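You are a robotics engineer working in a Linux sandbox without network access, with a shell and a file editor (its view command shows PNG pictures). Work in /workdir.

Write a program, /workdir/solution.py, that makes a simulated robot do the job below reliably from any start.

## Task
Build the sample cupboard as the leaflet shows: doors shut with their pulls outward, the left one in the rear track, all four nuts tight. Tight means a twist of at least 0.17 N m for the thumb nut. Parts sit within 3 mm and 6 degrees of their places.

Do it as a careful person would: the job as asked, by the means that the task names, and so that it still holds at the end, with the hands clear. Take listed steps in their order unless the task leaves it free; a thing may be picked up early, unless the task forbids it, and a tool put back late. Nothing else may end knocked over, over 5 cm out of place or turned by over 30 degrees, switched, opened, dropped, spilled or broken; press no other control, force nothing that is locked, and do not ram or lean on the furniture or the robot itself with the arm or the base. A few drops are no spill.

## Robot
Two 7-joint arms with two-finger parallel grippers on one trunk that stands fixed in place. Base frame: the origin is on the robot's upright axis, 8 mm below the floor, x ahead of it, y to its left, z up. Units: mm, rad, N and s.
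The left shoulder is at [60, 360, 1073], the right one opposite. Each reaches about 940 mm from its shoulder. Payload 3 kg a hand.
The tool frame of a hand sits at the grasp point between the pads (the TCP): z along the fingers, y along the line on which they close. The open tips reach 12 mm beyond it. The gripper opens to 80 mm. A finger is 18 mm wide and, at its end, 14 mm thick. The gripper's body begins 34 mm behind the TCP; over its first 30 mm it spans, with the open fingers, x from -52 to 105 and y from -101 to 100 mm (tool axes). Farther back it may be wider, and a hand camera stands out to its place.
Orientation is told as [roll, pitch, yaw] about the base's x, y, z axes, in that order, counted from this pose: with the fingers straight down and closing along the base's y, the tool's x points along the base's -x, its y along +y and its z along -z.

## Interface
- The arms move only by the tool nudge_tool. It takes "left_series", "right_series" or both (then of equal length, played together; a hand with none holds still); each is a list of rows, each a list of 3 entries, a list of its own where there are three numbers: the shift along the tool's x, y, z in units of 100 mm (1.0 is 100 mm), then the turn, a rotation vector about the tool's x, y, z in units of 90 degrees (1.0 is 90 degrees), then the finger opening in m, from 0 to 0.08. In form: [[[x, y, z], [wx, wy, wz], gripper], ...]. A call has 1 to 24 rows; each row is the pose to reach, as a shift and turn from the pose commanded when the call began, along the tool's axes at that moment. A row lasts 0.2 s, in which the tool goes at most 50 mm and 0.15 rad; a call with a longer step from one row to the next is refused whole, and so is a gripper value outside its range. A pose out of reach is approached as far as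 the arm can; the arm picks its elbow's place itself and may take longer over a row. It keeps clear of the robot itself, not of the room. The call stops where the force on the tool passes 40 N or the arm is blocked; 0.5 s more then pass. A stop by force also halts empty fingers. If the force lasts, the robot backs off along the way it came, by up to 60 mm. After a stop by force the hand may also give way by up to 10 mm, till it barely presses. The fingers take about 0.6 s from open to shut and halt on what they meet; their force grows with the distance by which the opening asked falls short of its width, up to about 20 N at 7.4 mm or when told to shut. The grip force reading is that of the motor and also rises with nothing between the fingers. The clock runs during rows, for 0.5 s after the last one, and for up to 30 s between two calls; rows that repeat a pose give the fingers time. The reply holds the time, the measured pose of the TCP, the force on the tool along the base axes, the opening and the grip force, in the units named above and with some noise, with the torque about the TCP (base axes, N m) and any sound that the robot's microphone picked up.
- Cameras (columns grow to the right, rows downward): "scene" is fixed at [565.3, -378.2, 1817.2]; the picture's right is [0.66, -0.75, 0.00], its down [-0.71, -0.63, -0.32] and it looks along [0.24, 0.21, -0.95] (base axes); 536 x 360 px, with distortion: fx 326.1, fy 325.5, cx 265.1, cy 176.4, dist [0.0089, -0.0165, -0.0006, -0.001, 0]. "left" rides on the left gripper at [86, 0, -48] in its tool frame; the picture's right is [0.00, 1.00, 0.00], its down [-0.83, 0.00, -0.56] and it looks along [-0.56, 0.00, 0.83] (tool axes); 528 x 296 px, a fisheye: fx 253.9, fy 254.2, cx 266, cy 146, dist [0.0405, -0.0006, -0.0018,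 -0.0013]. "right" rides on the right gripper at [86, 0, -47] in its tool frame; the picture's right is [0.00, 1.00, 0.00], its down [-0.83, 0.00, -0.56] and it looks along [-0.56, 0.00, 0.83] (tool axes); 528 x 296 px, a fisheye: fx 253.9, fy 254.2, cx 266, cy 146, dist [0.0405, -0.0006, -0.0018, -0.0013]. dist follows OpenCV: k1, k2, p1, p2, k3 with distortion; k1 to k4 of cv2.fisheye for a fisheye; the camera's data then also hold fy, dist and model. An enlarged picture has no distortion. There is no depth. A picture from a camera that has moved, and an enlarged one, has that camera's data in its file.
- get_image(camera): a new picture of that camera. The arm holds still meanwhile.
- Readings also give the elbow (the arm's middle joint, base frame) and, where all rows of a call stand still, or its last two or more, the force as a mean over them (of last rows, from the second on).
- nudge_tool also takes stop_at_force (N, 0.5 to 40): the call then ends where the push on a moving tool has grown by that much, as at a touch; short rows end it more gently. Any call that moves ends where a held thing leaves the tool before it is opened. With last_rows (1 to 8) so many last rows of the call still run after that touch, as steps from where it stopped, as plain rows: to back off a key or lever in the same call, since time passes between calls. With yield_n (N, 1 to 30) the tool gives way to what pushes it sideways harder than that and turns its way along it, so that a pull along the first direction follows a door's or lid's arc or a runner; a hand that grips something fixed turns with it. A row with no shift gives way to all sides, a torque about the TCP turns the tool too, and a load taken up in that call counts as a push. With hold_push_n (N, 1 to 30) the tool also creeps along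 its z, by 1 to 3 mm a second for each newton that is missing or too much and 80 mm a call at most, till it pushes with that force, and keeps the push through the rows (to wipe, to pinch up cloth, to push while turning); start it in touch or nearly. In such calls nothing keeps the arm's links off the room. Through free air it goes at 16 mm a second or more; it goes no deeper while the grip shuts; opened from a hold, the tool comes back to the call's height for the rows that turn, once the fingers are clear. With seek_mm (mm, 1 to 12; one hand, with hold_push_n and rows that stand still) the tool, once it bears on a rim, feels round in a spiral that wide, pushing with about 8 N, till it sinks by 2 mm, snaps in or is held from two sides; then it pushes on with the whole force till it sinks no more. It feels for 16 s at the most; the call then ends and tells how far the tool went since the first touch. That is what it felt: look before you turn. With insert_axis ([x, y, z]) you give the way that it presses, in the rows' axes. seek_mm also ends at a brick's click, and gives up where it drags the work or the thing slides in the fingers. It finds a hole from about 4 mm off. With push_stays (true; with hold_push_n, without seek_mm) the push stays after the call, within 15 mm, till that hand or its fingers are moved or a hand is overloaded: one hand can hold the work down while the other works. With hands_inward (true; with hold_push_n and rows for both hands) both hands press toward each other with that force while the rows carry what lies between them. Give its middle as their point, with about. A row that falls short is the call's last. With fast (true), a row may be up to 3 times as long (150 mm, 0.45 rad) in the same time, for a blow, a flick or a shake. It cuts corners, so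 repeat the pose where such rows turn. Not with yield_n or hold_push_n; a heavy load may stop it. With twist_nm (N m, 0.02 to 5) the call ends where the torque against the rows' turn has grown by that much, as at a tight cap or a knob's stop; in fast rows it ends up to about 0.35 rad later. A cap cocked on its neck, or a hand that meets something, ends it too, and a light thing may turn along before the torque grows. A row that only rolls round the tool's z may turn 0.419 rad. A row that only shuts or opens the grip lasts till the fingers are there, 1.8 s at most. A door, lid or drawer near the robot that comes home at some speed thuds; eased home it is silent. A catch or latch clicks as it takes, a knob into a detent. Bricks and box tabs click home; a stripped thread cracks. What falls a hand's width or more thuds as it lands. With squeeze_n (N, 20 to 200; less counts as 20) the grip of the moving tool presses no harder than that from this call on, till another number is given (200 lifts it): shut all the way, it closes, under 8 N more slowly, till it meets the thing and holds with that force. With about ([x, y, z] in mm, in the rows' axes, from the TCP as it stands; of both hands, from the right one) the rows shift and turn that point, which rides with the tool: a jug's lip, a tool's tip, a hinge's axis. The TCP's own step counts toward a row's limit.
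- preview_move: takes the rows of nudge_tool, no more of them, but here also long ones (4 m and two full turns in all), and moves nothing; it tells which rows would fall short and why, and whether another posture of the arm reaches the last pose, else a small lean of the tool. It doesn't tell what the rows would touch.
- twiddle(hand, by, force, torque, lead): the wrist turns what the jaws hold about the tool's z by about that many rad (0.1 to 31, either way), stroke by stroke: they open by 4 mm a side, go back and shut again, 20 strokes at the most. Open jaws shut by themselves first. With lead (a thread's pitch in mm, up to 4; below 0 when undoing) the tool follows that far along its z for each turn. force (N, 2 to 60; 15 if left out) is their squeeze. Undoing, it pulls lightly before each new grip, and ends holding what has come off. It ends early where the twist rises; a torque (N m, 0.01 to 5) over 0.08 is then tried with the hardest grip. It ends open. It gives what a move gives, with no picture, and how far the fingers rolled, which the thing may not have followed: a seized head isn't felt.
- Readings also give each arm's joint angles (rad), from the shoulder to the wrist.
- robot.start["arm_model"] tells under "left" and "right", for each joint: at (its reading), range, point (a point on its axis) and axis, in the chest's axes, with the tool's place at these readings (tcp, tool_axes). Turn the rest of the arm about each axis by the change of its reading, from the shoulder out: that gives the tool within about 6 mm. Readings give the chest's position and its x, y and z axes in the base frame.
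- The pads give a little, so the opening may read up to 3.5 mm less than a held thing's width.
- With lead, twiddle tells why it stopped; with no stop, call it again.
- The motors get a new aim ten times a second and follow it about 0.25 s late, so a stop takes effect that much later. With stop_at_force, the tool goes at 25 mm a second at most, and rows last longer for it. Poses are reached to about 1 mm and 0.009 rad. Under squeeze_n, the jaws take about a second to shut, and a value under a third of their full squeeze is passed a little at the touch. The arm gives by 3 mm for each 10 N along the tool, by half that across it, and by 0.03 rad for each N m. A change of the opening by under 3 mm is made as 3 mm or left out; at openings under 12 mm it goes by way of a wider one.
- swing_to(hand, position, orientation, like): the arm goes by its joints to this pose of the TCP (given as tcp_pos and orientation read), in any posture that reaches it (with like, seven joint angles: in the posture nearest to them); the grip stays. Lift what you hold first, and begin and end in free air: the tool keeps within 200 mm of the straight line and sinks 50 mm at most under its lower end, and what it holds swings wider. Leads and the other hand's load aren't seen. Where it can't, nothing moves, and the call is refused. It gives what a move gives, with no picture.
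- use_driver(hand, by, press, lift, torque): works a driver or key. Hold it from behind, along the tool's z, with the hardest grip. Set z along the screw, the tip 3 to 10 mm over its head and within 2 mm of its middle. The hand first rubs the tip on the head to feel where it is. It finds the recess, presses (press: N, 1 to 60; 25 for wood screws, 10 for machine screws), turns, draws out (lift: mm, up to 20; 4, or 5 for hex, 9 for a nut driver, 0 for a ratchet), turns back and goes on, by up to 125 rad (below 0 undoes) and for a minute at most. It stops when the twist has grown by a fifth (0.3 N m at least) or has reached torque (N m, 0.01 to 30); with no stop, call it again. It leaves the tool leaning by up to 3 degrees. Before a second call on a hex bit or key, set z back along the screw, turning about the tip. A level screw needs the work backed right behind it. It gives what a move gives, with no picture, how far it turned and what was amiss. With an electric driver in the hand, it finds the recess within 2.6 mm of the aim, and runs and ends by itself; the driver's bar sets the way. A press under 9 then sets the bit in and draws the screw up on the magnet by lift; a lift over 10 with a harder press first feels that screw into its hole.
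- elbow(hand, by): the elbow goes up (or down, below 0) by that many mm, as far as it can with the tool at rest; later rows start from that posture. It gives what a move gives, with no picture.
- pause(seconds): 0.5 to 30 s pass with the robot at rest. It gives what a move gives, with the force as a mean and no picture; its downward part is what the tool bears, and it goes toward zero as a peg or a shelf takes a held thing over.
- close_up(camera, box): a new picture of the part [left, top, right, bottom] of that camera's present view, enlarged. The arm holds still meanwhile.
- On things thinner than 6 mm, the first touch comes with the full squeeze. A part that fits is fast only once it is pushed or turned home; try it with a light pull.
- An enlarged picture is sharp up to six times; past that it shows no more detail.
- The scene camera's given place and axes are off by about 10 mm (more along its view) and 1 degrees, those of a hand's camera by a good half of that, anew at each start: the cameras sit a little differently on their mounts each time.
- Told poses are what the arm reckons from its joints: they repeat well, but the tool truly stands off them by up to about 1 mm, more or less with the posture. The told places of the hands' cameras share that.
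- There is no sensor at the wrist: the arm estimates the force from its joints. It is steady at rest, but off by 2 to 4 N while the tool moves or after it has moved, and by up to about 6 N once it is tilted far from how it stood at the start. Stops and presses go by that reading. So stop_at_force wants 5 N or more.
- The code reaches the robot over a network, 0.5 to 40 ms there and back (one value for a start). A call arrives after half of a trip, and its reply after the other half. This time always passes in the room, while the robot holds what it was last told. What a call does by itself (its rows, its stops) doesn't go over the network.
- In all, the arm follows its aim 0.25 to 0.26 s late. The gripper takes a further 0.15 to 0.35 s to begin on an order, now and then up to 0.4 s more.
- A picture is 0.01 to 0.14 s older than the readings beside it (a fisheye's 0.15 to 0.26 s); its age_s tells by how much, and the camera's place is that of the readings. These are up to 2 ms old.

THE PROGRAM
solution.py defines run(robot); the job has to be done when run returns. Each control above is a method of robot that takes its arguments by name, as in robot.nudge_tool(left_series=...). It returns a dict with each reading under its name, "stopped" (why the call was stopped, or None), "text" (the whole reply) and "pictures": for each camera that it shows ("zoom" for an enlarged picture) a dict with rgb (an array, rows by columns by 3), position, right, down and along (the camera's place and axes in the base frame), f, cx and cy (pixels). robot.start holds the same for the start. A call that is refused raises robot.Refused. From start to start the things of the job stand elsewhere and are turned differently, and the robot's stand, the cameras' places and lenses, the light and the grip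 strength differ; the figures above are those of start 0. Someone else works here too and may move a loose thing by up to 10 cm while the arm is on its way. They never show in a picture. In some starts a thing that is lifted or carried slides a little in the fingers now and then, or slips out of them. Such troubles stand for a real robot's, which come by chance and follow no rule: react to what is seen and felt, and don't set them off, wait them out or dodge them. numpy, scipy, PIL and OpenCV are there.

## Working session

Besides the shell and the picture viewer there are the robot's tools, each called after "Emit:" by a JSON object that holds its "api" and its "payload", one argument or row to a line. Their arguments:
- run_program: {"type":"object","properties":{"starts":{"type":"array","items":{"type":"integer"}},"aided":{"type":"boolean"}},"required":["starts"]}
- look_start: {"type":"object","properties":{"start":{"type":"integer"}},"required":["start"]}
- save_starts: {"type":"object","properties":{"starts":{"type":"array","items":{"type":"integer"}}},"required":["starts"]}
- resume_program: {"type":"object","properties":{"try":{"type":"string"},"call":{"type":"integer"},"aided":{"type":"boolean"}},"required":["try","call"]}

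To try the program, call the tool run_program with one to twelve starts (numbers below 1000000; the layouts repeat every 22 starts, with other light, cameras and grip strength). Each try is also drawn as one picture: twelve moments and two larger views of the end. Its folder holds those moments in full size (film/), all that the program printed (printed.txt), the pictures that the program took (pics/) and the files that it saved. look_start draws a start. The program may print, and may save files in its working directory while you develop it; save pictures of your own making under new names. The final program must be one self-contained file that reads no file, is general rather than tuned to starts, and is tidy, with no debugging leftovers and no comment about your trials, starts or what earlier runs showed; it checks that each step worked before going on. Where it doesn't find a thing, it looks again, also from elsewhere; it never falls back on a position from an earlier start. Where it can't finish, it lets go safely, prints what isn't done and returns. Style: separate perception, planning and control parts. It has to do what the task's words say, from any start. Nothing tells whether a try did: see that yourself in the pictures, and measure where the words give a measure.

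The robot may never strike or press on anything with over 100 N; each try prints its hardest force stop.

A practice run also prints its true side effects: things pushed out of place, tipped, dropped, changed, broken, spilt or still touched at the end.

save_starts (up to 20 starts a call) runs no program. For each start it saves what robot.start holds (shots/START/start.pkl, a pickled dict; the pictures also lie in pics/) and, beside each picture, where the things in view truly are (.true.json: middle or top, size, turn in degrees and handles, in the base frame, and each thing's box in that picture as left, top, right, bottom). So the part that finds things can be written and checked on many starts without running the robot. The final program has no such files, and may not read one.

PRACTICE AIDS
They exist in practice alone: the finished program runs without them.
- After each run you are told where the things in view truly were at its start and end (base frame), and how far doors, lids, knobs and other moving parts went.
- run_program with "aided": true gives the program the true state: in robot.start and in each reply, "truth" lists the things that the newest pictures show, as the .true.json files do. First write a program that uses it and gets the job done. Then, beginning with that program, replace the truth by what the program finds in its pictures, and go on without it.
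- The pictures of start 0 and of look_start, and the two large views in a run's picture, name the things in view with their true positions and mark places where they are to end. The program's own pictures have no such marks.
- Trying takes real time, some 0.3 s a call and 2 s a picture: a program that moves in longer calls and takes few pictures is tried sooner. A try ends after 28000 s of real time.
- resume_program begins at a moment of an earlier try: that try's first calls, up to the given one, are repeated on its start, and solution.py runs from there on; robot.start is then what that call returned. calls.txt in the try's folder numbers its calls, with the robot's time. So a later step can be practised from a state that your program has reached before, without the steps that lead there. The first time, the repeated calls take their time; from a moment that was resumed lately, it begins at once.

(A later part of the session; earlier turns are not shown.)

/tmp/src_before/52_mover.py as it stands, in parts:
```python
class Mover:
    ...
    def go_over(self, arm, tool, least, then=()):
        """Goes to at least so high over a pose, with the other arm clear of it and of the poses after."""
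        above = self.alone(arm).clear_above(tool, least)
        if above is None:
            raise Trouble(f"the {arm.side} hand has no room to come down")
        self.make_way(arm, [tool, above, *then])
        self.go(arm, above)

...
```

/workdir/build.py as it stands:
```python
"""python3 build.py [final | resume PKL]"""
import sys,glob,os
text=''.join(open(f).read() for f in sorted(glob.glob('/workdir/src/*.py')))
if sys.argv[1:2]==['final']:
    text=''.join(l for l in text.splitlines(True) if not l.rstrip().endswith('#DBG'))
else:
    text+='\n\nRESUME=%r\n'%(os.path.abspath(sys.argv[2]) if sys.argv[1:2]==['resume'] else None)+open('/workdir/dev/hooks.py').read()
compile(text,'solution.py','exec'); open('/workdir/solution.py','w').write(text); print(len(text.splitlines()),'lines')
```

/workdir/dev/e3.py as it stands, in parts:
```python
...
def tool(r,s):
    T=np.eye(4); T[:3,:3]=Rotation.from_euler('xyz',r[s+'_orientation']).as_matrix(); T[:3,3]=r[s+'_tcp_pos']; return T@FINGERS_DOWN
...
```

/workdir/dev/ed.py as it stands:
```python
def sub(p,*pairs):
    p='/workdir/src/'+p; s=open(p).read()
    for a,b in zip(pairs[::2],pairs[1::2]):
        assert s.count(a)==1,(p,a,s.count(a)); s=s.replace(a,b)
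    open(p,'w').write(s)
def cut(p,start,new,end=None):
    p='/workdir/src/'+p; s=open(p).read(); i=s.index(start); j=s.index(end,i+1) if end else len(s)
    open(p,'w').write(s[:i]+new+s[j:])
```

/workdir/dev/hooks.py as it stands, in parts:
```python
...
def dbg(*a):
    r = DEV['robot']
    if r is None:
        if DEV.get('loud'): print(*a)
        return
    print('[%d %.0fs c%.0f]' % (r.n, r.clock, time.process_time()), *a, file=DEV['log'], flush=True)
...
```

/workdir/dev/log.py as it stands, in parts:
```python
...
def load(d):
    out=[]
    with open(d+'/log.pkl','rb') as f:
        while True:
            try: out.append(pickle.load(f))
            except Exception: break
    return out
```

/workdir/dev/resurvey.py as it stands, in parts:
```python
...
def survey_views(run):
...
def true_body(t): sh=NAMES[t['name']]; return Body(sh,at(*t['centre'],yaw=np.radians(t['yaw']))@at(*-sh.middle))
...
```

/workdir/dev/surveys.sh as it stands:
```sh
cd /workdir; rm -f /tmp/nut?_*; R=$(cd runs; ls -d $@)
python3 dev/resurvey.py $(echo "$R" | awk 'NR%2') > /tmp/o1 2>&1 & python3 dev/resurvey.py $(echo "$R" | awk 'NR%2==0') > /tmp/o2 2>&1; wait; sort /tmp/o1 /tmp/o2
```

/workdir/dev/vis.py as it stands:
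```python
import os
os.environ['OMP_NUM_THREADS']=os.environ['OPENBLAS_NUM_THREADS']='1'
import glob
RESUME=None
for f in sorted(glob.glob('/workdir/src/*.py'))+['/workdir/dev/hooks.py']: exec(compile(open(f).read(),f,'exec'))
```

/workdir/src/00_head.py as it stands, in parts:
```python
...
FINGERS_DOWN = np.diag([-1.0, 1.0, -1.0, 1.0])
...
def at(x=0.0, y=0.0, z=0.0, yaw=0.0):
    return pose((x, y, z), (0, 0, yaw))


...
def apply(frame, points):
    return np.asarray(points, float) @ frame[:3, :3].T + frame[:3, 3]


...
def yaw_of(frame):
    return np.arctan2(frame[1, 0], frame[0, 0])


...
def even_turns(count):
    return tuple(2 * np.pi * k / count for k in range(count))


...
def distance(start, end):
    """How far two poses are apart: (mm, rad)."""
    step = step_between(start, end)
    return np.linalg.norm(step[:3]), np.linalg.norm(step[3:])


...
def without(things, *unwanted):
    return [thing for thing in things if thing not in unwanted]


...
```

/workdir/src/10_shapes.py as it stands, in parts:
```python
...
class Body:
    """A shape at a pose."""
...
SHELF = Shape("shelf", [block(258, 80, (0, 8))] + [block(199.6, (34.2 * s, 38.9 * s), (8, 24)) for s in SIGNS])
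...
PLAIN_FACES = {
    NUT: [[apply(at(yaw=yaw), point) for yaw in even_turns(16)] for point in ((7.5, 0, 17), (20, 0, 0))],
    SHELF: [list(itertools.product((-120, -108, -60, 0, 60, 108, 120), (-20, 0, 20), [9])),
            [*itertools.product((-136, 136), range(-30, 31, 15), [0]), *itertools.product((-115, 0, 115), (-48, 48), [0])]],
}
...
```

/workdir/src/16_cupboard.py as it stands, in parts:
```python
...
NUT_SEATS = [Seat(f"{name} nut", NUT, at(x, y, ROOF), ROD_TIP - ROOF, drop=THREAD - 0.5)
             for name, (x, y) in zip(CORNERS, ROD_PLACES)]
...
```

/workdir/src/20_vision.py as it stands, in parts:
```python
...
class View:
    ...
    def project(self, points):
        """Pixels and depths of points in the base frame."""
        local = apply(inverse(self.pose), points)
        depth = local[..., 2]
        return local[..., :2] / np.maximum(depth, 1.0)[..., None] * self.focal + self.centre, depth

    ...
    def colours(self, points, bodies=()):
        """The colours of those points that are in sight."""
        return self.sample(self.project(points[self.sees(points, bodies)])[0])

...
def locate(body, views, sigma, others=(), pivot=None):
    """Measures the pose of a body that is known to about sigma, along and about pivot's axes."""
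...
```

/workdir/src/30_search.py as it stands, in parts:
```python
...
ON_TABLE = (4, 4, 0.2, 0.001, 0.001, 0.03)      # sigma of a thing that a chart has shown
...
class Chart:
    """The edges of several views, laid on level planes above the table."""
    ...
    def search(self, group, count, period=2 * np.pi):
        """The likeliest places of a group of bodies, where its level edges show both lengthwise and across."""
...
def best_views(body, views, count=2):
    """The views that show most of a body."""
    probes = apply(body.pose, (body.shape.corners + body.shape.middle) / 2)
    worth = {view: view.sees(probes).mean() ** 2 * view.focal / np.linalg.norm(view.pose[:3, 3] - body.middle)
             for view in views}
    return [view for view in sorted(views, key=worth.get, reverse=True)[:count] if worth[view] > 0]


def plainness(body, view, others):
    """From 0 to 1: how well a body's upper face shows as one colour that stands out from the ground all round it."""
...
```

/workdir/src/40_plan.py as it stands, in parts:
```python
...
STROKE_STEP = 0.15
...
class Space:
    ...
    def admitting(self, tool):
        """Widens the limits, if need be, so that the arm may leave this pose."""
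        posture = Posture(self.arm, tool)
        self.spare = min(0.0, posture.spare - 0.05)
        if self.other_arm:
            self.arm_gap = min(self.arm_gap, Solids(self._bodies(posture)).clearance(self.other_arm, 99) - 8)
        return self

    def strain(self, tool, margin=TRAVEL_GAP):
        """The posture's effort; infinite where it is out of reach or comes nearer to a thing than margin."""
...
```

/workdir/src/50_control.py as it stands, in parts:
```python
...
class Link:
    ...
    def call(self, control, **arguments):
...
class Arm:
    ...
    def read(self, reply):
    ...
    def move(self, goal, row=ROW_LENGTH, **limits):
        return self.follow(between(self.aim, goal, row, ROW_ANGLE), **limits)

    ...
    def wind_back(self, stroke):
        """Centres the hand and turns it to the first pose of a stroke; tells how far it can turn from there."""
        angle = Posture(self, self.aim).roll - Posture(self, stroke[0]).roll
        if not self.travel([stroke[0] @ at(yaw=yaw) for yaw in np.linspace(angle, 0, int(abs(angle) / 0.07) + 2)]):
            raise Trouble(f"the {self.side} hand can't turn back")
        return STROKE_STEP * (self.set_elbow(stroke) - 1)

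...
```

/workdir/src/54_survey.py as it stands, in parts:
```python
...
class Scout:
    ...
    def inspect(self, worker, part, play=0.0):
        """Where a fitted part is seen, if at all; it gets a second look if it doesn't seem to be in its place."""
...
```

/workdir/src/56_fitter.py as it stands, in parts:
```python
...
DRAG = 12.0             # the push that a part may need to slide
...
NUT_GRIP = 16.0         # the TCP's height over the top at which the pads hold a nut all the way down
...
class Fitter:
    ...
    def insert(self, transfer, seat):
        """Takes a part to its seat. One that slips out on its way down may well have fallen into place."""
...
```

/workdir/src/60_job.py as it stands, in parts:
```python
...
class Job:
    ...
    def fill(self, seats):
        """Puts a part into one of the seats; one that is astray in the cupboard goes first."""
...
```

```bash
cd /workdir && cat > dev/q10.py <<'E'
import sys; A=sys.argv[1:]; sys.argv=sys.argv[:1]
exec(open('/workdir/dev/resurvey.py').read())
ims=[]
for run in A:
    run=os.path.basename(sorted(glob.glob('/workdir/runs/01[168]_*'+run))[-1])
    job,looks,truth=survey_views(run); tiles=[v for vs in looks for v in vs[:-1]]
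    b=[true_body(t) for t in truth if t['name']=='lipped shelf'][0]
    ch=Chart(tiles,job.scene.table)
    pl=ch.search([Body(SHELF,at())],30)
    print(run,[i for i,p in enumerate(pl) if distance(p,b.pose)[0]<10][:3])
    vs=best_views(b,tiles)
    f=locate(b,vs,ON_TABLE); b=Body(SHELF,f.pose)
    for v in vs:
        face, ground = (v.colours(apply(b.pose, points), [b]) for points in PLAIN_FACES[SHELF])
        print('  ',round(f.score,2),round(plainness(b,v,[]),2),len(face),len(ground),np.median(face,0),np.median(ground,0),face.std(0),ground.std(0))
    v=vs[0]; px=v.project(b.corners)[0]; lo=np.maximum(px.min(0)-30,0).astype(int); hi=(px.max(0)+30).astype(int)
    im=np.uint8(v.image.clip(0,255))[lo[1]:hi[1],lo[0]:hi[0],::-1]; ims.append(cv2.resize(im,(400,200)))
while len(ims)%3: ims.append(0*ims[0])
cv2.imwrite('/tmp/a.png',np.vstack([np.hstack(ims[i:i+3]) for i in range(0,len(ims),3)]))
E
python3 dev/q10.py 118 138 140 145 147 150
```

```text
011_start118 [0]
   0.84 1.0 11 7 [216.65 194.78 153.18] [118.73  88.31  47.74] [6.9  8.27 8.81] [7.66 5.39 5.71]
   0.84 1.0 17 8 [225.22 200.74 161.46] [126.07  96.28  57.29] [11.79 10.69  8.18] [15.73 17.39 24.27]
016_start138 [0]
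   0.75 0.88 12 7 [153.32 147.94 139.48] [105.8   80.64  62.39] [17.02 16.94 16.46] [27.33 39.31 48.39]
   0.75 0.92 17 8 [144.81 139.12 131.46] [103.19  78.4   60.31] [14.65 14.46 13.41] [28.01 40.19 49.52]
016_start140 [0]
   0.82 1.0 11 7 [179.03 154.1  135.99] [95.38 57.92 43.49] [7.3  7.49 6.93] [12.19  6.59  4.62]
   0.82 1.0 17 8 [197.62 165.39 144.24] [109.38  68.76  53.37] [7.21 7.09 8.37] [ 9.94 12.1  13.75]
018_start145 [0]
   0.88 0.9 21 8 [211.14 208.67 191.64] [137.97 104.89  86.02] [5.52 5.92 6.06] [33.45 48.71 55.89]
   0.88 0.95 21 8 [199.   193.36 179.19] [136.57 125.44 114.44] [5.17 5.21 6.06] [48.14 50.35 52.29]
018_start147 [0]
   0.84 0.91 14 7 [226.79 213.14 184.65] [155.  111.7  87.7] [24.38 23.52 19.42] [37.21 53.86 58.97]
   0.84 0.9 15 7 [208.54 197.72 172.95] [142.8  102.45  79.48] [21.75 21.19 17.81] [38.76 54.99 60.32]
018_start150 [0]
   0.68 0.98 17 7 [171.55 170.39 136.82] [93.19 70.5  51.82] [13.35 12.88  9.86] [22.22 29.84 32.38]
   0.68 0.94 17 8 [203.58 190.68 149.31] [104.01  78.87  57.4 ] [22.84 22.6  18.01] [6.69 7.88 8.52]
```

View /tmp/a.png

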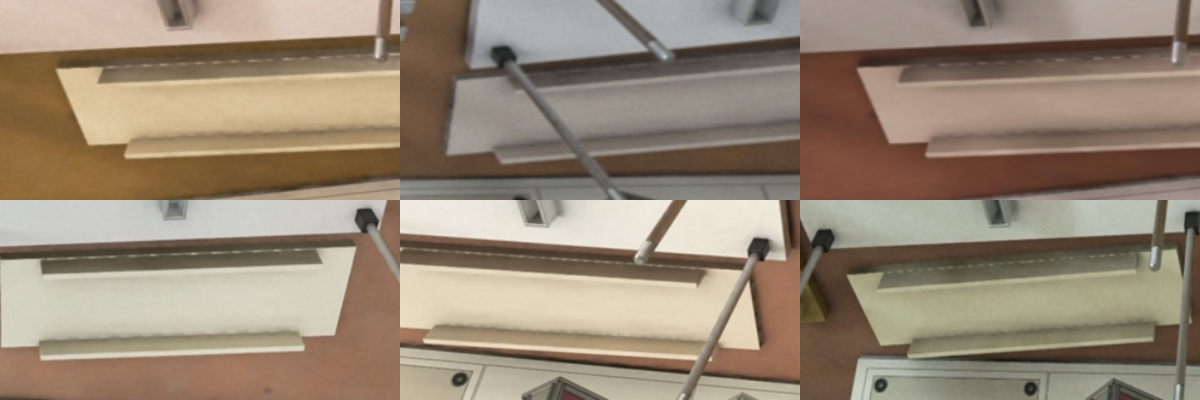

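```bash
cd /workdir && python3 - <<'E'
exec(open('/workdir/dev/ed.py').read())
sub('10_shapes.py','''[*itertools.product((-136, 136), range(-30, 31, 15), [0]), *itertools.product((-115, 0, 115), (-48, 48), [0])]],''',
'''[*itertools.product((-137, 137), range(-36, 37, 9), [4]), *itertools.product(range(-120, 121, 30), (-47, 47), [4])]],''')
E
python3 build.py;  time bash dev/surveys.sh '011_*' '016_*' '018_*'
```

```text
2601 lines
115 True 2 ra#0 81/53 st#0 84/44 sh#0 89/21 to#0 82/40 nuts [80, 25] 4 corner 540 462 -13.1
118 True 4 ra#0 87/53 st#0 84/59 sh#0 84/35 to#0 93/41 nuts [79, 43] 4 corner 493 674 3.0
122 True 3 ra#0 76/44 st#0 74/42 sh#0 74/32 to#0 77/39 nuts [67, 40] 4 corner 675 528 -13.5
128 True 3 ra#0 84/56 st#0 75/46 sh#0 71/43 to#0 93/43 nuts [65, 43] 4 corner 495 651 3.4
132 True 2 ra#0 87/0 st#0 89/50 sh#0 81/35 to#0 86/49 nuts [77, 36] 4 corner 561 550 -1.4
133 True 2 ra#0 86/51 st#0 88/52 sh#0 81/39 to#0 88/45 nuts [86, 30] 4 corner 563 587 -4.8
134 True 4 ra#0 85/0 st#0 86/60 sh#0 83/52 to#0 86/46 nuts [85, 25] 4 corner 553 618 -1.8
135 True 3 ra#0 89/0 st#0 83/56 sh#0 80/34 to#0 78/46 nuts [85, 43] 4 corner 360 805 13.3
136 True 2 ra#0 87/50 st#0 81/61 sh#0 79/38 to#0 82/46 nuts [76, 40] 4 corner 542 607 -10.8
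137 True 3 ra#0 74/52 st#0 87/52 sh#0 89/23 to#0 80/38 nuts [64, 33] 4 corner 535 462 -12.8
138 True 3 ra#0 72/54 st#0 64/37 sh#0 75/39 to#0 81/41 nuts [75, 38] 4 corner 322 717 8.0
139 True 2 ra#0 77/40 st#0 81/56 sh#0 82/32 to#0 84/39 nuts [77, 45] 4 corner 289 648 13.1
140 True 4 ra#0 85/51 st#0 73/46 sh#0 83/53 to#0 95/48 nuts [61, 51] 4 corner 492 680 3.0
141 True 4 ra#0 84/0 st#0 87/56 sh#0 77/34 to#0 81/45 nuts [79, 32] 4 corner 608 563 -4.1
142 True 4 ra#0 82/50 st#0 77/44 sh#0 72/43 to#0 82/44 nuts [78, 41] 4 corner 352 706 10.3
143 True 2 ra#0 81/61 st#0 82/49 sh#0 88/28 to#0 80/42 nuts [77, 56] 4 corner 323 800 14.7
144 True 2 ra#0 87/45 st#0 88/46 sh#0 88/26 to#0 85/50 nuts [84, 31] 4 corner 672 528 -13.5
145 True 2 ra#0 90/53 st#0 89/49 sh#0 89/44 to#0 83/48 nuts [86, 36] 4 corner 391 532 2.1
146 True 2 ra#0 92/0 st#0 89/50 sh#0 75/27 to#0 85/46 nuts [82, 34] 4 corner 235 583 9.6
147 True 2 ra#0 90/62 st#0 87/50 sh#0 85/42 to#0 81/41 nuts [83, 32] 4 corner 500 507 -6.4
148 True 4 ra#0 83/41 st#0 93/33 sh#0 90/25 to#0 86/42 nuts [78, 24] 4 corner 626 424 -13.3
149 True 2 ra#0 88/0 st#0 75/49 sh#0 64/35 to#0 83/45 nuts [73, 40] 4 corner 201 643 14.0
150 True 3 ra#0 87/53 st#0 77/51 sh#0 68/37 to#0 89/41 nuts [61, 45] 4 corner 498 654 3.4
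151 True 2 ra#0 82/56 st#0 84/49 sh#0 76/28 to#0 83/43 nuts [81, 30] 4 corner 405 605 2.5
152 True 2 ra#0 87/48 st#0 87/56 sh#0 84/32 to#0 92/42 nuts [87, 43] 4 corner 502 701 -0.7
153 True 3 ra#0 87/49 st#0 77/44 sh#0 73/43 to#0 76/40 nuts [77, 39] 4 corner 398 673 3.9
real	1m40.850s
user	3m19.512s
sys	0m0.394s
```

```bash
cd /workdir && cat dev/d dev/calls.py; for r in 150 152; do W=170 dev/d 018_start$r "TROUBLE|SLIP|SHORT|found|==" | tail -32; done
```

```text
#!/bin/bash
# dev/d RUN [grep -E pattern]
grep '^\[' /workdir/runs/$1/dbg.txt | grep -E "${2:-.}" | sed -E 's/ +/ /g; s/ [0-9]+s c[0-9]+\]//; s/^\[//; s/\[ /[/g; s/ \]/]/g' | cut -c1-${W:-170}
import sys; sys.path.insert(0,'/workdir/dev')
from log import load
import numpy as np
np.set_printoptions(precision=2,suppress=True,linewidth=220)
L=load('runs/'+sys.argv[1]); a,b=int(sys.argv[2]),int(sys.argv[3])
for i in range(a,min(b+1,len(L))):
    n,kw,r=L[i]
    if not isinstance(r,dict): print(i,n,'REFUSED',r); continue
    side=kw.get('hand') or kw.get('camera') or ('left' if 'left_series' in kw else 'right')
    ex={k:v for k,v in r.items() if k not in ('text','pictures','truth','clock') and not k.startswith(('left_','right_','chest')) and v is not None}
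    k2={k:(len(v) if 'series' in k else v) for k,v in kw.items() if k not in('box',)}
    if n in('close_up','pause') and '-a' not in sys.argv: continue
    print(i,'%.1f'%r.get('clock',0),n[:7],k2,*[r.get(side+'_'+k) for k in ('tcp_pos','orientation','contact_force','finger_gap')+(('joint angles','elbow') if '-j' in sys.argv else ())],ex)
    if '-t' in sys.argv: print(r['text'])
1097 SHORT right 0 20
1097 SHORT right 0 30
1097 SHORT right 0 43
1097 SHORT right 0 30
1097 SHORT right 0 8
1097 SHORT right 0 43
1097 SHORT right 0 30
1097 SHORT right 0 12
1097 SHORT right 0 43
1097 SHORT right 0 14
1097 SHORT right 0 16
1097 SHORT right 0 12
1097 SHORT right 0 10
1097 SHORT right 0 14
1097 SHORT right 0 10
1097 SHORT right 0 18
1097 SHORT right 0 8
1097 SHORT right 0 43
1097 SHORT right 0 10
1097 TROUBLE the thumb nut isn't in the cupboard advance>finish
1101 SHORT right 0 47
1101 SHORT right 0 47
1101 SHORT right 0 47
1101 SHORT right 0 47
1101 SHORT right 0 47
1101 SHORT right 0 47
1104 SHORT right 0 47
1104 SHORT right 0 47
1104 SHORT right 0 47
1108 SHORT right 0 47
1108 SHORT right 0 47
1108 SHORT right 0 47
127 SLIP (552.5 138.0 857.9|0.001 -0.002 y0.21) (570.8 185.0 738.4|-0.002 -0.001 y-0.00) stopped in row 4 (right hand): the held thing left the tool; the commanded pose i
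127 TROUBLE the thumb nut slipped out of the fingers advance>make_room>put_aside>set_down>go_over>go><genexpr>>try_to_go>travel>follow><genexpr>>_drive
135 TROUBLE the thumb nut isn't where it was advance>make_room>put_aside>take>grasp>measure
145 found thumb nut (570.8 185.0 738.4|-0.002 -0.001 y-0.00) (511.9 94.6 737.3|0.000 0.000 y-0.00)
153 TROUBLE the thumb nut isn't where it was advance>make_room>put_aside>take>grasp>measure
169 found thumb nut (511.9 94.6 737.3|0.000 0.000 y-0.00) (541.4 47.8 737.3|-0.000 0.000 y0.00)
230 == front left post
279 == rear left post
332 == rear right post
377 == front right post
419 == back panel
462 == right side panel
500 == left side panel
538 == divider
577 == shelf
615 == left door
671 == right door
719 == top
775 == rear left nut
857 == front left nut
940 == front right nut
1037 == rear right nut
1172 TROUBLE a nut doesn't get tight advance>finish>tighten
1189 TROUBLE the rear right nut doesn't sit right advance>finish
1193 == rear right nut
1218 TROUBLE lower
1234 TROUBLE lower
1250 TROUBLE lower
1251 TROUBLE the rear right nut doesn't go in advance>fill>insert
1264 TROUBLE no arm can bring the rear right nut to its place advance>fill>plan
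1268 TROUBLE no arm can bring the rear right nut to its place advance>fill>plan
```

```bash
cd /workdir && W=200 dev/d 018_start150 | awk '$1>=1005 && $1<=1034' | uniq -c | head -30; python3 dev/calls.py 018_start150 1022 1034 -j | cut -c1-330
```

```text
      1 1007 align [-0.02 -0.21] [-0.37 0.03]
      1 1008 enter [0 0] -6.1 [1.1 -0.3 1.5]
      1 1009 sunk 0.9 [1.4 0.3 3.6] [-0.04 0.23 0.01]
      1 1014 tracked 0.6 [-0.55 -0.73 0.13 -1.48 -1.19 1.53]
      1 1014 inspected 0.77 [0.1 1.17 5.78 19.68 -8.83 0.03]
      1 1019 swivel right 3 15 15
      1 1025 twiddle 7.8 [-0.56 -0.15 -1.11] 38.1 None {'fingers rolled': 7.802, 'strokes': 3}
      1 1025 swivel right 1 20 20
      1 1031 twiddle 7.8 [-3.16 0.85 -0.71] 37.4 None {'fingers rolled': 7.802, 'strokes': 7}
      1 1031 swivel right 1 0 11
      1 1032 SHORT right 0 11
      1 1032 TROUBLE the right hand can't turn back advance>finish>tighten>wind_back
1022 1523.5 swing_t {'hand': 'right', 'position': [566.8552008293138, -82.35284163930257, 910.3081338707977], 'orientation': [0.0, 0.0, 1.114417823576383], 'like': [0.7165967866694606, 0.3105068499256583, -0.21869081868660256, 2.11320611352312, 0.10288661955099553, 0.7270111611802288, -0.6868950522886741]} [566.8, -82.3, 909.6] 
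1023 0.0 preview {'right_series': 15} None None None None None None {'every row is in reach': ''}
1024 1527.1 nudge_t {'right_series': 15} [567.3, -82.0, 910.1] [0.003, 0.002, 2.913] [1.0, -1.3, -0.5] 42.0 [0.419, 0.307, 0.084, 2.108, -0.045, 0.728, -2.379] [216.0, -282.9, 1348.9] {"right joints allow a turn about the tool's z of": [5.061, -1.396]}
1025 1547.7 twiddle {'hand': 'right', 'by': 7.8, 'lead': 1.0, 'torque': 0.3} [566.3, -82.5, 909.2] [-0.003, -0.005, -1.691] [0.9, 1.0, 2.8] 38.1 [0.873, 0.33, -0.379, 2.107, 0.175, 0.742, 2.073] [196.2, -246.0, 1346.8] {'fingers rolled': 7.802, 'strokes': 3}
1026 1548.8 swing_t {'hand': 'right', 'position': [566.3, -82.5, 909.2], 'orientation': [-0.0030000000000001137, -0.004999999999999893, -1.6909999999999998], 'like': [1.0475099592763528, 0.36098619888023975, -0.5587614994728058, 2.10295246266705, 0.27328881483266676, 0.7556258385869777, 2.0063602600512564]} [566.1, -82.4, 909.3]
1027 0.0 preview {'right_series': 20} None None None None None None {'every row is in reach': ''}
1028 1553.3 nudge_t {'right_series': 20} [566.9, -82.4, 910.3] [0.003, 0.0, 0.96] [0.4, -1.2, 1.5] 42.0 [0.628, 0.307, -0.129, 2.11, 0.063, 0.73, -0.503] [207.2, -267.1, 1349.0] {"right joints allow a turn about the tool's z of": [3.142, -3.316]}
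1029 0.0 preview {'right_series': 15} None None None None None None {'every row is in reach': ''}
1030 1556.8 nudge_t {'right_series': 15} [566.5, -82.6, 909.9] [0.002, 0.0, 2.918] [2.3, 0.2, 1.7] 42.0 [0.379, 0.307, 0.124, 2.112, -0.058, 0.726, -2.377] [216.9, -286.1, 1348.9] {"right joints allow a turn about the tool's z of": [5.061, -1.396]}
1031 1602.8 twiddle {'hand': 'right', 'by': 7.8, 'lead': 1.0, 'torque': 0.3} [563.7, -81.5, 909.6] [0.0, 0.002, -2.157] [0.4, 1.0, 0.4] 37.4 [1.723, 1.047, -1.405, 2.032, 1.15, 1.213, 1.97] [98.1, -70.0, 1218.9] {'fingers rolled': 7.802, 'strokes': 7}
1032 1603.8 swing_t {'hand': 'right', 'position': [563.7, -81.5, 909.6], 'orientation': [0.0, 0.002000000000000224, -2.157], 'like': [1.6837578107780118, 0.8837620285617765, -1.310082807544635, 2.046739009142637, 1.0090477448272637, 1.0843254103506808, 2.030812762613009]} [563.6, -81.6, 909.9] [0.0, 0.002, -2.154] [0.9, -1.0, -0
1033 1604.9 nudge_t {'left_series': 3} [310.0, 280.3, 1183.0] [-0.002, 0.0, -0.003] [1.5, -1.0, -0.1] 80.1 [0.417, -0.967, -0.07, 2.569, -0.056, 1.538, 0.375] [-133.2, 452.0, 1320.0] {"left joints allow a turn about the tool's z of": [5.236, -2.618]}
1034 1605.6 nudge_t {'left_series': 1} [310.0, 280.3, 1183.0] [-0.002, 0.0, -0.003] [1.6, -0.9, -0.1] 80.1 [0.417, -0.967, -0.07, 2.569, -0.056, 1.538, 0.375] [-133.2, 452.0, 1320.0] {"left joints allow a turn about the tool's z of": [5.236, -2.618]}
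```

```bash
cd /workdir && W=230 dev/d 018_start152 | awk '($1>=110 && $1<=180) || ($1>=1037 && $1<=1190)' | grep -v -E "station|candidate|align" | head -60; cat dev/nuts.py | head -20
```

```text
113 sunk 0.7 [1.6 -0.5 1.] [-0.21 0.06 0.23]
115 aside (572.5 185.8 737.3|0.000 -0.000 y-0.00) (597.1 -412.9 737.3|0.000 0.000 y136.47)
115 take thumb nut right 0.79 (-0.3 -0.1 14.0|-0.138 -0.057 y22.50)
119 measured thumb nut 0.85 [-1.66 -0.77 1.11 0.52 -1.86 0.]
123 gripped 22.8 [1. 0.2 1.4]
124 lifted 22.8 [0.5 0.1 0.1]
127 SLIP (552.5 138.0 857.9|0.001 -0.002 y0.21) (570.8 185.0 738.4|-0.002 -0.001 y-0.00) stopped in row 4 (right hand): the held thing left the tool; the commanded pose is now the measured one
127 TROUBLE the thumb nut slipped out of the fingers advance>make_room>put_aside>set_down>go_over>go><genexpr>>try_to_go>travel>follow><genexpr>>_drive
131 aside (570.8 185.0 738.4|-0.002 -0.001 y-0.00) (597.1 -412.9 737.3|0.000 0.000 y136.47)
131 take thumb nut right 0.79 (-0.3 -0.1 14.0|-0.138 -0.057 y22.50)
135 measured thumb nut 0.21 [-0.2 0.9 0.24 -0.56 -0.63 0.]
135 TROUBLE the thumb nut isn't where it was advance>make_room>put_aside>take>grasp>measure
145 found thumb nut (570.8 185.0 738.4|-0.002 -0.001 y-0.00) (511.9 94.6 737.3|0.000 0.000 y-0.00)
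145 aside (511.9 94.6 737.3|0.000 0.000 y-0.00) (597.1 -412.9 737.3|0.000 0.000 y-43.53)
145 take thumb nut right 0.44 (0.0 0.0 14.0|0.000 0.000 y90.00)
153 measured thumb nut 0.22 [-4.73 -3.74 0.12 0.26 -0.78 0.]
153 TROUBLE the thumb nut isn't where it was advance>make_room>put_aside>take>grasp>measure
169 found thumb nut (511.9 94.6 737.3|0.000 0.000 y-0.00) (541.4 47.8 737.3|-0.000 0.000 y0.00)
169 aside (541.4 47.8 737.3|-0.000 0.000 y0.00) (597.1 -412.9 737.3|0.000 0.000 y-43.53)
169 take thumb nut right 0.25 (0.3 0.1 14.0|0.138 0.057 y22.50)
179 measured thumb nut 0.79 [-3.97 -0.74 -0.16 -0.4 -0.67 -0.]
1037 == rear right nut
1037 take thumb nut right 0.35 (0.0 0.0 16.0|0.000 0.000 y67.50)
1041 measured thumb nut 0.77 [0.77 -0.89 -0.16 0.64 -0.04 -0.]
1045 gripped 23.4 [0.8 -0.9 2.2]
1046 lifted 23.4 [1.9 0.3 1.6]
1062 tracked 0.89 [0.19 0.41 -0.68 0.31 1.32 -0.04]
1062 adjusted 0.73 0.81 [0.43 -0.04 -0.63 -0.18 -0.31 0.23]
1062 held [1.66 3.92 -5.74 -39.83 11.7 0.01]
1062 facing False
1067 enter [0 0] -5.8 [1.7 0.3 2.8]
1068 sunk -0.0 [1.4 -0.3 3.] [-0.04 0.16 0.26]
1073 tracked 0.78 [-0.32 0.11 0.51 0.06 -0.87 -3.23]
1073 inspected 0.6 [-0.13 -0.49 1.85 -0.97 -0.14 0.]
1078 swivel right 4 16 16
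1084 swivel right 3 23 23
1088 twiddle 7.8 [-0.21 -0.21 -1.26] 38.6 None {'fingers rolled': 7.802, 'strokes': 3}
1088 swivel right 1 20 20
1094 twiddle 7.8 [-0.11 -0.31 -1.86] 38.3 None {'fingers rolled': 7.802, 'strokes': 3}
1096 swivel right 3 15 15
1101 swivel right 3 23 23
1105 twiddle 7.8 [0.09 0.09 -0.66] 38.0 None {'fingers rolled': 7.802, 'strokes': 3}
1105 swivel right 1 20 20
1111 twiddle 7.8 [-0.01 -0.31 -1.26] 38.0 None {'fingers rolled': 7.802, 'strokes': 3}
1113 swivel right 3 15 15
1118 swivel right 3 23 23
1122 twiddle 7.8 [0.29 -0.31 -0.96] 36.0 the twist at the wrist rose to the torque asked for {'fingers rolled': 6.667, 'strokes': 4}
1122 swivel right 3 20 20
1129 swivel right 3 23 23
1133 twiddle 7.8 [-0.11 -1.01 -0.56] 38.0 None {'fingers rolled': 7.802, 'strokes': 3}
1133 swivel right 1 20 20
1139 twiddle 7.8 [0.09 -2.11 -0.56] 38.0 None {'fingers rolled': 7.802, 'strokes': 3}
1139 swivel right 1 20 20
1145 twiddle 7.8 [0.09 -2.01 -0.66] 38.0 None {'fingers rolled': 7.802, 'strokes': 3}
1147 swivel right 3 15 15
1152 swivel right 3 23 23
1156 twiddle 7.8 [0.29 -1.11 -0.36] 38.0 None {'fingers rolled': 7.802, 'strokes': 3}
1158 swivel right 3 15 15
1163 swivel right 3 23 23
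1167 twiddle 7.8 [0.09 -2.41 0.04] 38.0 None {'fingers rolled': 7.802, 'strokes': 3}
import sys; sys.path.insert(0,'/workdir/dev')
from log import load
import numpy as np
for run in sys.argv[1:]:
    L=load('runs/'+run); prev=False
    def nut(r,p):
        N=[t for t in r.get('truth',[]) if t['name']=='thumb nut' and np.hypot(*(np.array(t['centre'])-p)[:2])<25]
        return (N[0]['centre'][2],N[0]['yaw'],N[0]['tilt']) if N else None
    z0=[t for t in L[0][2]['truth'] if t['name']=='cupboard base'][0]['foot_top_z'][0]+163
    for i,(n,kw,r) in enumerate(L):
        if n=='twiddle':
            s=kw['hand']; p=np.array(r[s+'_tcp_pos'])
            if not prev:
                j=max(k for k in range(i) if s+'_series' in L[k][1]); q=L[j][2]; N=nut(q,p)
                print('\n',run[-3:],j,'tcp %.1f'%(q[s+'_tcp_pos'][2]-z0),q[s+'_contact_force'][2],bool(q['stopped']),N and N[0]-z0,end=' | ')
            N=nut(r,p); print('%.1f: %.1f'%(r.get('fingers rolled',0),p[2]-z0),N and N[0]-z0,end='; ')
        prev=n=='twiddle'
```

```bash
cd /workdir && python3 - <<'E'
import sys; sys.path.insert(0,'dev')
from log import load
import numpy as np
L=load('runs/018_start152')
last=None
for i,(n,kw,r) in enumerate(L):
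    if isinstance(r,dict) and 'truth' in r and (120<i<200 or i>1040):
        N=[(t['centre'],t['yaw'],t['tilt']) for t in r['truth'] if t['name']=='thumb nut']
        new=[x for x in N if last is None or x not in last]
        if new and (i<200 or n in('twiddle',) or i<1075 or i>1175): print(i,n,new[:2])
        last=N+(last or [])[:12]
L=load('runs/018_start150')
for i in (1025,1031): print(L[i][2]['text'][:100]); print([l for l in L[i][2]['text'].split('\n') if not l.startswith(('left','right_','chest'))][:8])
E
```

```text
121 nudge_tool [([572.0, 185.0, 745.0], -89.0, 0), ([579.0, 79.0, 745.0], -76.0, 0)]
122 nudge_tool [([572.0, 186.0, 745.0], -89.0, 0)]
124 nudge_tool [([572.0, 186.0, 775.0], -89.0, 0)]
127 nudge_tool [([511.0, 95.0, 746.0], -58.0, 178)]
128 nudge_tool [([512.0, 95.0, 745.0], -59.0, 180)]
149 nudge_tool [([513.0, 93.0, 745.0], -59.0, 180)]
150 preview_move [([514.0, 91.0, 745.0], -59.0, 180)]
182 nudge_tool [([540.0, 48.0, 745.0], -64.0, 180)]
184 nudge_tool [([540.0, 48.0, 775.0], -64.0, 180)]
187 nudge_tool [([599.0, -414.0, 769.0], -97.0, 180)]
188 nudge_tool [([599.0, -414.0, 747.0], -97.0, 180)]
189 nudge_tool [([599.0, -414.0, 745.0], -96.0, 180)]
198 nudge_tool [([580.0, 78.0, 745.0], -75.0, 0)]
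1041 close_up [([600.0, -416.0, 745.0], -97.0, 180), ([521.0, -56.0, 901.0], -48.0, 0)]
1044 nudge_tool [([600.0, -415.0, 745.0], -97.0, 180)]
1046 nudge_tool [([600.0, -415.0, 775.0], -97.0, 180)]
1049 nudge_tool [([632.0, -51.0, 948.0], -51.0, 180)]
1063 nudge_tool [([630.0, -56.0, 948.0], -51.0, 178)]
1064 nudge_tool [([631.0, -56.0, 921.0], -51.0, 178)]
1065 pause [([631.0, -56.0, 922.0], -51.0, 178)]
1067 nudge_tool [([631.0, -56.0, 912.0], -51.0, 178)]
1068 nudge_tool [([631.0, -56.0, 910.0], -51.0, 178)]
1069 nudge_tool [([631.0, -55.0, 907.0], -52.0, 180)]
1088 twiddle [([631.0, -55.0, 906.0], -138.0, 180)]
1094 twiddle [([631.0, -55.0, 905.0], 136.0, 180), ([521.0, -56.0, 901.0], -47.0, 0)]
1105 twiddle [([631.0, -55.0, 903.0], 51.0, 180)]
1111 twiddle [([631.0, -55.0, 902.0], -28.0, 180)]
1122 twiddle [([631.0, -55.0, 901.0], -59.0, 180)]
1133 twiddle [([631.0, -56.0, 901.0], -60.0, 180), ([521.0, -56.0, 901.0], -48.0, 0)]
1139 twiddle [([631.0, -56.0, 901.0], -61.0, 180)]
1145 twiddle [([631.0, -55.0, 901.0], -62.0, 180)]
1156 twiddle [([631.0, -56.0, 901.0], -62.0, 180), ([521.0, 214.0, 901.0], 113.0, 0)]
1167 twiddle [([631.0, -56.0, 901.0], -63.0, 180)]
1202 nudge_tool [([632.0, -56.0, 930.0], -63.0, 174), ([522.0, -55.0, 928.0], -48.0, 6)]
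1203 nudge_tool [([631.0, -55.0, 941.0], -63.0, 172), ([521.0, -54.0, 939.0], -48.0, 8)]
1204 preview_move [([525.0, 213.0, 901.0], 113.0, 8)]
1205 nudge_tool [([633.0, -54.0, 950.0], -63.0, 169), ([523.0, -52.0, 949.0], -48.0, 11)]
1206 preview_move [([528.0, 213.0, 900.0], 112.0, 11)]
1207 nudge_tool [([632.0, -54.0, 950.0], -63.0, 169), ([522.0, -52.0, 950.0], -48.0, 11)]
1209 close_up [([528.0, 214.0, 900.0], 112.0, 11)]
1212 nudge_tool [([522.0, -52.0, 950.0], -49.0, 11)]
1213 pause [([529.0, 214.0, 900.0], 112.0, 11)]
1214 close_up [([522.0, -51.0, 950.0], -49.0, 11)]
1217 nudge_tool [([637.0, -67.0, 949.0], -63.0, 169), ([527.0, -65.0, 949.0], -48.0, 11)]
1218 nudge_tool [([640.0, -72.0, 942.0], -62.0, 171), ([530.0, -72.0, 942.0], -48.0, 9)]
1219 nudge_tool [([530.0, -71.0, 942.0], -48.0, 9)]
1221 nudge_tool [([631.0, -57.0, 954.0], -62.0, 168), ([521.0, -55.0, 954.0], -48.0, 12)]
1222 preview_move [([631.0, -58.0, 954.0], -62.0, 168), ([527.0, 209.0, 899.0], 112.0, 12)]
1223 nudge_tool [([631.0, -57.0, 954.0], -61.0, 168), ([527.0, 210.0, 899.0], 112.0, 12)]
1233 nudge_tool [([636.0, -68.0, 953.0], -61.0, 169), ([526.0, -67.0, 953.0], -48.0, 11)]
1234 nudge_tool [([639.0, -73.0, 945.0], -60.0, 170), ([529.0, -74.0, 945.0], -47.0, 10)]
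1235 nudge_tool [([529.0, -73.0, 945.0], -47.0, 10)]
1237 nudge_tool [([632.0, -58.0, 954.0], -60.0, 169), ([522.0, -58.0, 953.0], -47.0, 11)]
1239 nudge_tool [([631.0, -58.0, 954.0], -60.0, 169), ([521.0, -57.0, 953.0], -47.0, 11)]
1240 pause [([631.0, -58.0, 953.0], -60.0, 169)]
1244 nudge_tool [([521.0, -58.0, 952.0], -47.0, 11)]
1245 pause [([523.0, 207.0, 900.0], 113.0, 11)]
1249 nudge_tool [([635.0, -69.0, 951.0], -59.0, 169), ([525.0, -69.0, 951.0], -47.0, 11)]
1250 nudge_tool [([638.0, -74.0, 945.0], -58.0, 171), ([528.0, -75.0, 944.0], -47.0, 9)]
1251 nudge_tool [([528.0, -75.0, 945.0], -47.0, 9)]
1260 nudge_tool [([631.0, -62.0, 950.0], -58.0, 170), ([521.0, -63.0, 948.0], -47.0, 10)]
1261 nudge_tool [([630.0, -60.0, 903.0], -55.0, 179), ([521.0, -66.0, 901.0], -44.0, 1)]
1262 nudge_tool [([631.0, -60.0, 903.0], -55.0, 180), ([521.0, -66.0, 902.0], -45.0, 0)]
1263 nudge_tool [([632.0, -60.0, 901.0], -55.0, 180), ([523.0, -66.0, 901.0], -44.0, 0)]
clock: 1547.7
left_tcp_pos: [310.0, 280.3, 1183.0]
left_orientation: [-0.002, 0.0, -0.003]
left_cont
['clock: 1547.7', 'fingers rolled: 7.802', 'strokes: 3']
clock: 1602.8
left_tcp_pos: [309.9, 280.3, 1183.0]
left_orientation: [-0.002, 0.0, -0.003]
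left_cont
['clock: 1602.8', 'fingers rolled: 7.802', 'strokes: 7']
```

```bash
cd /workdir; python3 - <<'E'
import sys,glob; sys.path.insert(0,'dev')
from log import load
import numpy as np, collections
C=collections.defaultdict(list)
for d in sorted(glob.glob('runs/01[68]_*')):
    L=load(d); prev=None
    for i,(n,kw,r) in enumerate(L):
        if not isinstance(r,dict): continue
        if n=='twiddle':
            s=kw['hand']; dy=(prev[s+'_orientation'][2]-r[s+'_orientation'][2]+0.5)%(2*np.pi)-0.5
            if not r['stopped']: C[(round(kw['by'],1),r.get('strokes'))].append((round(dy,1),round(prev[s+'_joint angles'][6],1),round(r[s+'_joint angles'][6],1),round(r['clock']-prev['clock']),int(np.linalg.norm(np.subtract(r[s+'_elbow'],prev[s+'_elbow'])))))
        if 'left_orientation' in r: prev=r
for k,v in sorted(C.items()): print(k,len(v),[(tuple(map(float,a)),b) for a,b in collections.Counter([x[:4] for x in v]).most_common(4)],max(x[4] for x in v))
print(L[0][2]['arm_model']['right']['range'] if 'arm_model' in L[0][2] else '')
E
```

```text
(7.8, 3) 55 [((4.7, 1.0, -3.4, 21.0), 8), ((4.7, -2.4, 2.0, 22.0), 5), ((4.7, -2.4, 2.0, 21.0), 5), ((4.7, 0.8, -3.5, 22.0), 3)] 136
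(7.8, 4) 77 [((1.5, 0.9, -0.6, 30.0), 17), ((1.5, -2.5, -1.0, 30.0), 12), ((1.5, -2.3, -0.8, 30.0), 6), ((1.5, 0.7, -0.6, 30.0), 4)] 82
(7.8, 5) 5 [((3.6, 0.7, -2.5, 36.0), 1), ((1.6, 0.9, -0.7, 39.0), 1), ((1.7, -2.3, -0.7, 46.0), 1), ((1.5, -2.3, -0.8, 42.0), 1)] 114
(7.8, 6) 1 [((3.7, 1.0, -2.5, 43.0), 1)] 55
(7.8, 7) 2 [((1.7, 0.9, -0.7, 49.0), 1), ((5.1, -2.4, 2.0, 46.0), 1)] 278
(31, 6) 19 [((0.0, -3.6, -3.6, 60.0), 3), ((0.0, -3.5, -3.5, 60.0), 2), ((0.0, -3.4, -3.4, 61.0), 2), ((0.0, 1.7, 1.8, 60.0), 1)] 50
(31, 7) 23 [((2.8, -0.8, 1.9, 62.0), 1), ((-0.2, 1.9, 1.7, 69.0), 1), ((2.6, -0.8, -3.4, 62.0), 1), ((0.0, -3.4, -3.4, 69.0), 1)] 131
[[-2.86234, 2.86234], [-1.72788, 1.72788], [-2.86234, 2.86234], [0.10472, 3.03687], [-2.86234, 2.86234], [-0.57596, 3.12414], [-3.64774, 2.07694]]
```

```bash
cd /workdir && ls runs/018_start143/job_* | tail -4; ls dev/special* 2>/dev/null; cat > dev/special.py <<'E'
def special(job):
    seats=without(NUT_SEATS,*job.done); job.fill(seats); seat,=without(job.scene.fitted,*job.done)
    arm,nut=job.worker,job.scene.fitted[seat]; F=job.fitter; M=job.mover
    job.scout.inspect(arm,nut,7.5)
    arm.opening=34
    space, grips = M.space(arm, ()), [nut.pose @ at(0, 0, NUT_GRIP, yaw) @ FINGERS_DOWN for yaw in even_turns(12)]
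    grip = min(grips, key=lambda frame: space.strain(frame, 1.0) + distance(frame, arm.aim)[1])
    M.go_over(arm, grip, 30, grips); arm.move(grip,5,stop_at_force=DRAG)
    stroke=M.space(arm).admitting(grip).stroke(grip,3.2); arm.wind_back(stroke); A=STROKE_STEP*(len(stroke)-1)
    def roll(a,step,tag,**k):
        n=int(np.ceil(abs(a)/step)) or 1
        r=arm.link.call('nudge_tool',**{arm.side+'_series':[[[0,0,0],[0,0,a*(i+1)/n/(np.pi/2)],arm.opening/1000] for i in range(n)]},**k)
        arm.aim=arm.tool if r['stopped'] else arm.aim@at(yaw=a)
        N=[(t['centre'][2],t['yaw']) for t in r.get('truth',[]) if t['name']=='thumb nut' and np.hypot(*(np.array(t['centre'])-arm.tool[:3,3])[:2])<25]
        B=[(t['centre'][:2],t['yaw']) for t in r.get('truth',[]) if t['name']=='cupboard top']
        dbg('R',tag,round(a,2),'yaw %.3f'%yaw_of(arm.tool),arm.force,arm.moment,arm.gap,r[arm.side+'_grip_force'],N,B,(r['stopped'] or '')[:60],r.get('sound',''))
        return r['stopped']
    for k in range(18):
        arm.opening=0; roll(0,1,'shut')
        s=roll(A,0.41,'fwd',twist_nm=0.3)
        if s: break
        arm.opening=34; roll(0,1,'open'); roll(-A,0.41,'back')
    for rep in range(2):
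        arm.opening=34; roll(0,1,'open'); arm.wind_back(stroke); roll(0,1,'back'); roll(0.2,0.05,'pre'); roll(0.1,0.05,'pre')
        arm.opening=0; roll(0,1,'shut'); roll(0,1,'shut')
        for k in range(8): roll(0.02,0.02,'slow')
        for k in range(3): roll(0.2,0.05,'slow')
        roll(0.6,0.05,'lim',twist_nm=0.2)
    arm.opening=34; roll(0,1,'open');roll(0,1,'open')
E
python3 build.py resume $(ls runs/018_start143/job_* | tail -1)
```

```text
runs/018_start143/job_0723.pkl
runs/018_start143/job_0811.pkl
runs/018_start143/job_0877.pkl
runs/018_start143/job_0961.pkl
2601 lines
```

Emit:
{"api": "resume_program", "payload": {
  "try": "018_start143",
  "call": 961,
  "aided": true
}}

```text
start 143: the program ran to its end; ended at 1950 s after 148 calls; force stops 0; side effects: none; picture: runs/019_start143/film.png
truly, at the start (base frame, mm): cupboard base middle [655.0, 216.0, 831.0], turned -76.0 degrees; corner post middle [651.0, 6.0, 823.0], turned -77.0 degrees; corner post middle [710.0, 19.0, 823.0], turned -77.0 degrees; corner post middle [768.0, 33.0, 823.0], turned -77.0 degrees; corner post middle [827.0, 46.0, 823.0], turned -77.0 degrees; back panel middle [685.0, 636.0, 820.0], turned -69.0 degrees; side panel middle [592.0, 514.0, 820.0], turned -69.0 degrees; sliding door middle [547.0, 649.0, 818.0], turned -69.0 degrees; side panel middle [650.0, 537.0, 820.0], turned -69.0 degrees; sliding door middle [605.0, 671.0, 818.0], turned -69.0 degrees; divider panel middle [522.0, 541.0, 789.0], turned -69.0 degrees; lipped shelf middle [849.0, 270.0, 758.0], turned -73.0 degrees; cupboard top middle [838.0, -119.0, 779.0], turned -157.0 degrees; thumb nut middle [589.0, 426.0, 754.0], turned -103.0 degrees; thumb nut middle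 [497.0, 280.0, 754.0], turned -37.0 degrees; thumb nut middle [539.0, 145.0, 754.0], turned 23.0 degrees
truly, at the end (base frame, mm): cupboard base middle [562.0, 214.0, 831.0], turned -74.0 degrees; corner post middle [471.0, 328.0, 827.0], turned -73.0 degrees; corner post middle [577.0, 359.0, 827.0], turned -163.0 degrees; corner post middle [547.0, 68.0, 827.0], turned 16.0 degrees; corner post middle [653.0, 100.0, 827.0], turned 17.0 degrees; back panel middle [615.0, 230.0, 827.0], turned -74.0 degrees; side panel middle [526.0, 338.0, 827.0], turned 17.0 degrees; sliding door middle [499.0, 255.0, 827.0], turned -74.0 degrees; side panel middle [599.0, 90.0, 827.0], turned -163.0 degrees; sliding door middle [520.0, 142.0, 827.0], turned 107.0 degrees; divider panel middle [561.0, 214.0, 796.0], turned -164.0 degrees; lipped shelf middle [562.0, 215.0, 843.0], turned -73.0 degrees; cupboard top middle [562.0, 215.0, 911.0], turned -74.0 degrees; thumb nut middle [471.0, 328.0, 910.0], turned 147.0 degrees; thumb nut middle [653.0, 100.0, 910.0], turned 34.0 degrees; thumb nut middle [547.0, 69.0, 910.0], turned -24.0 degrees
```

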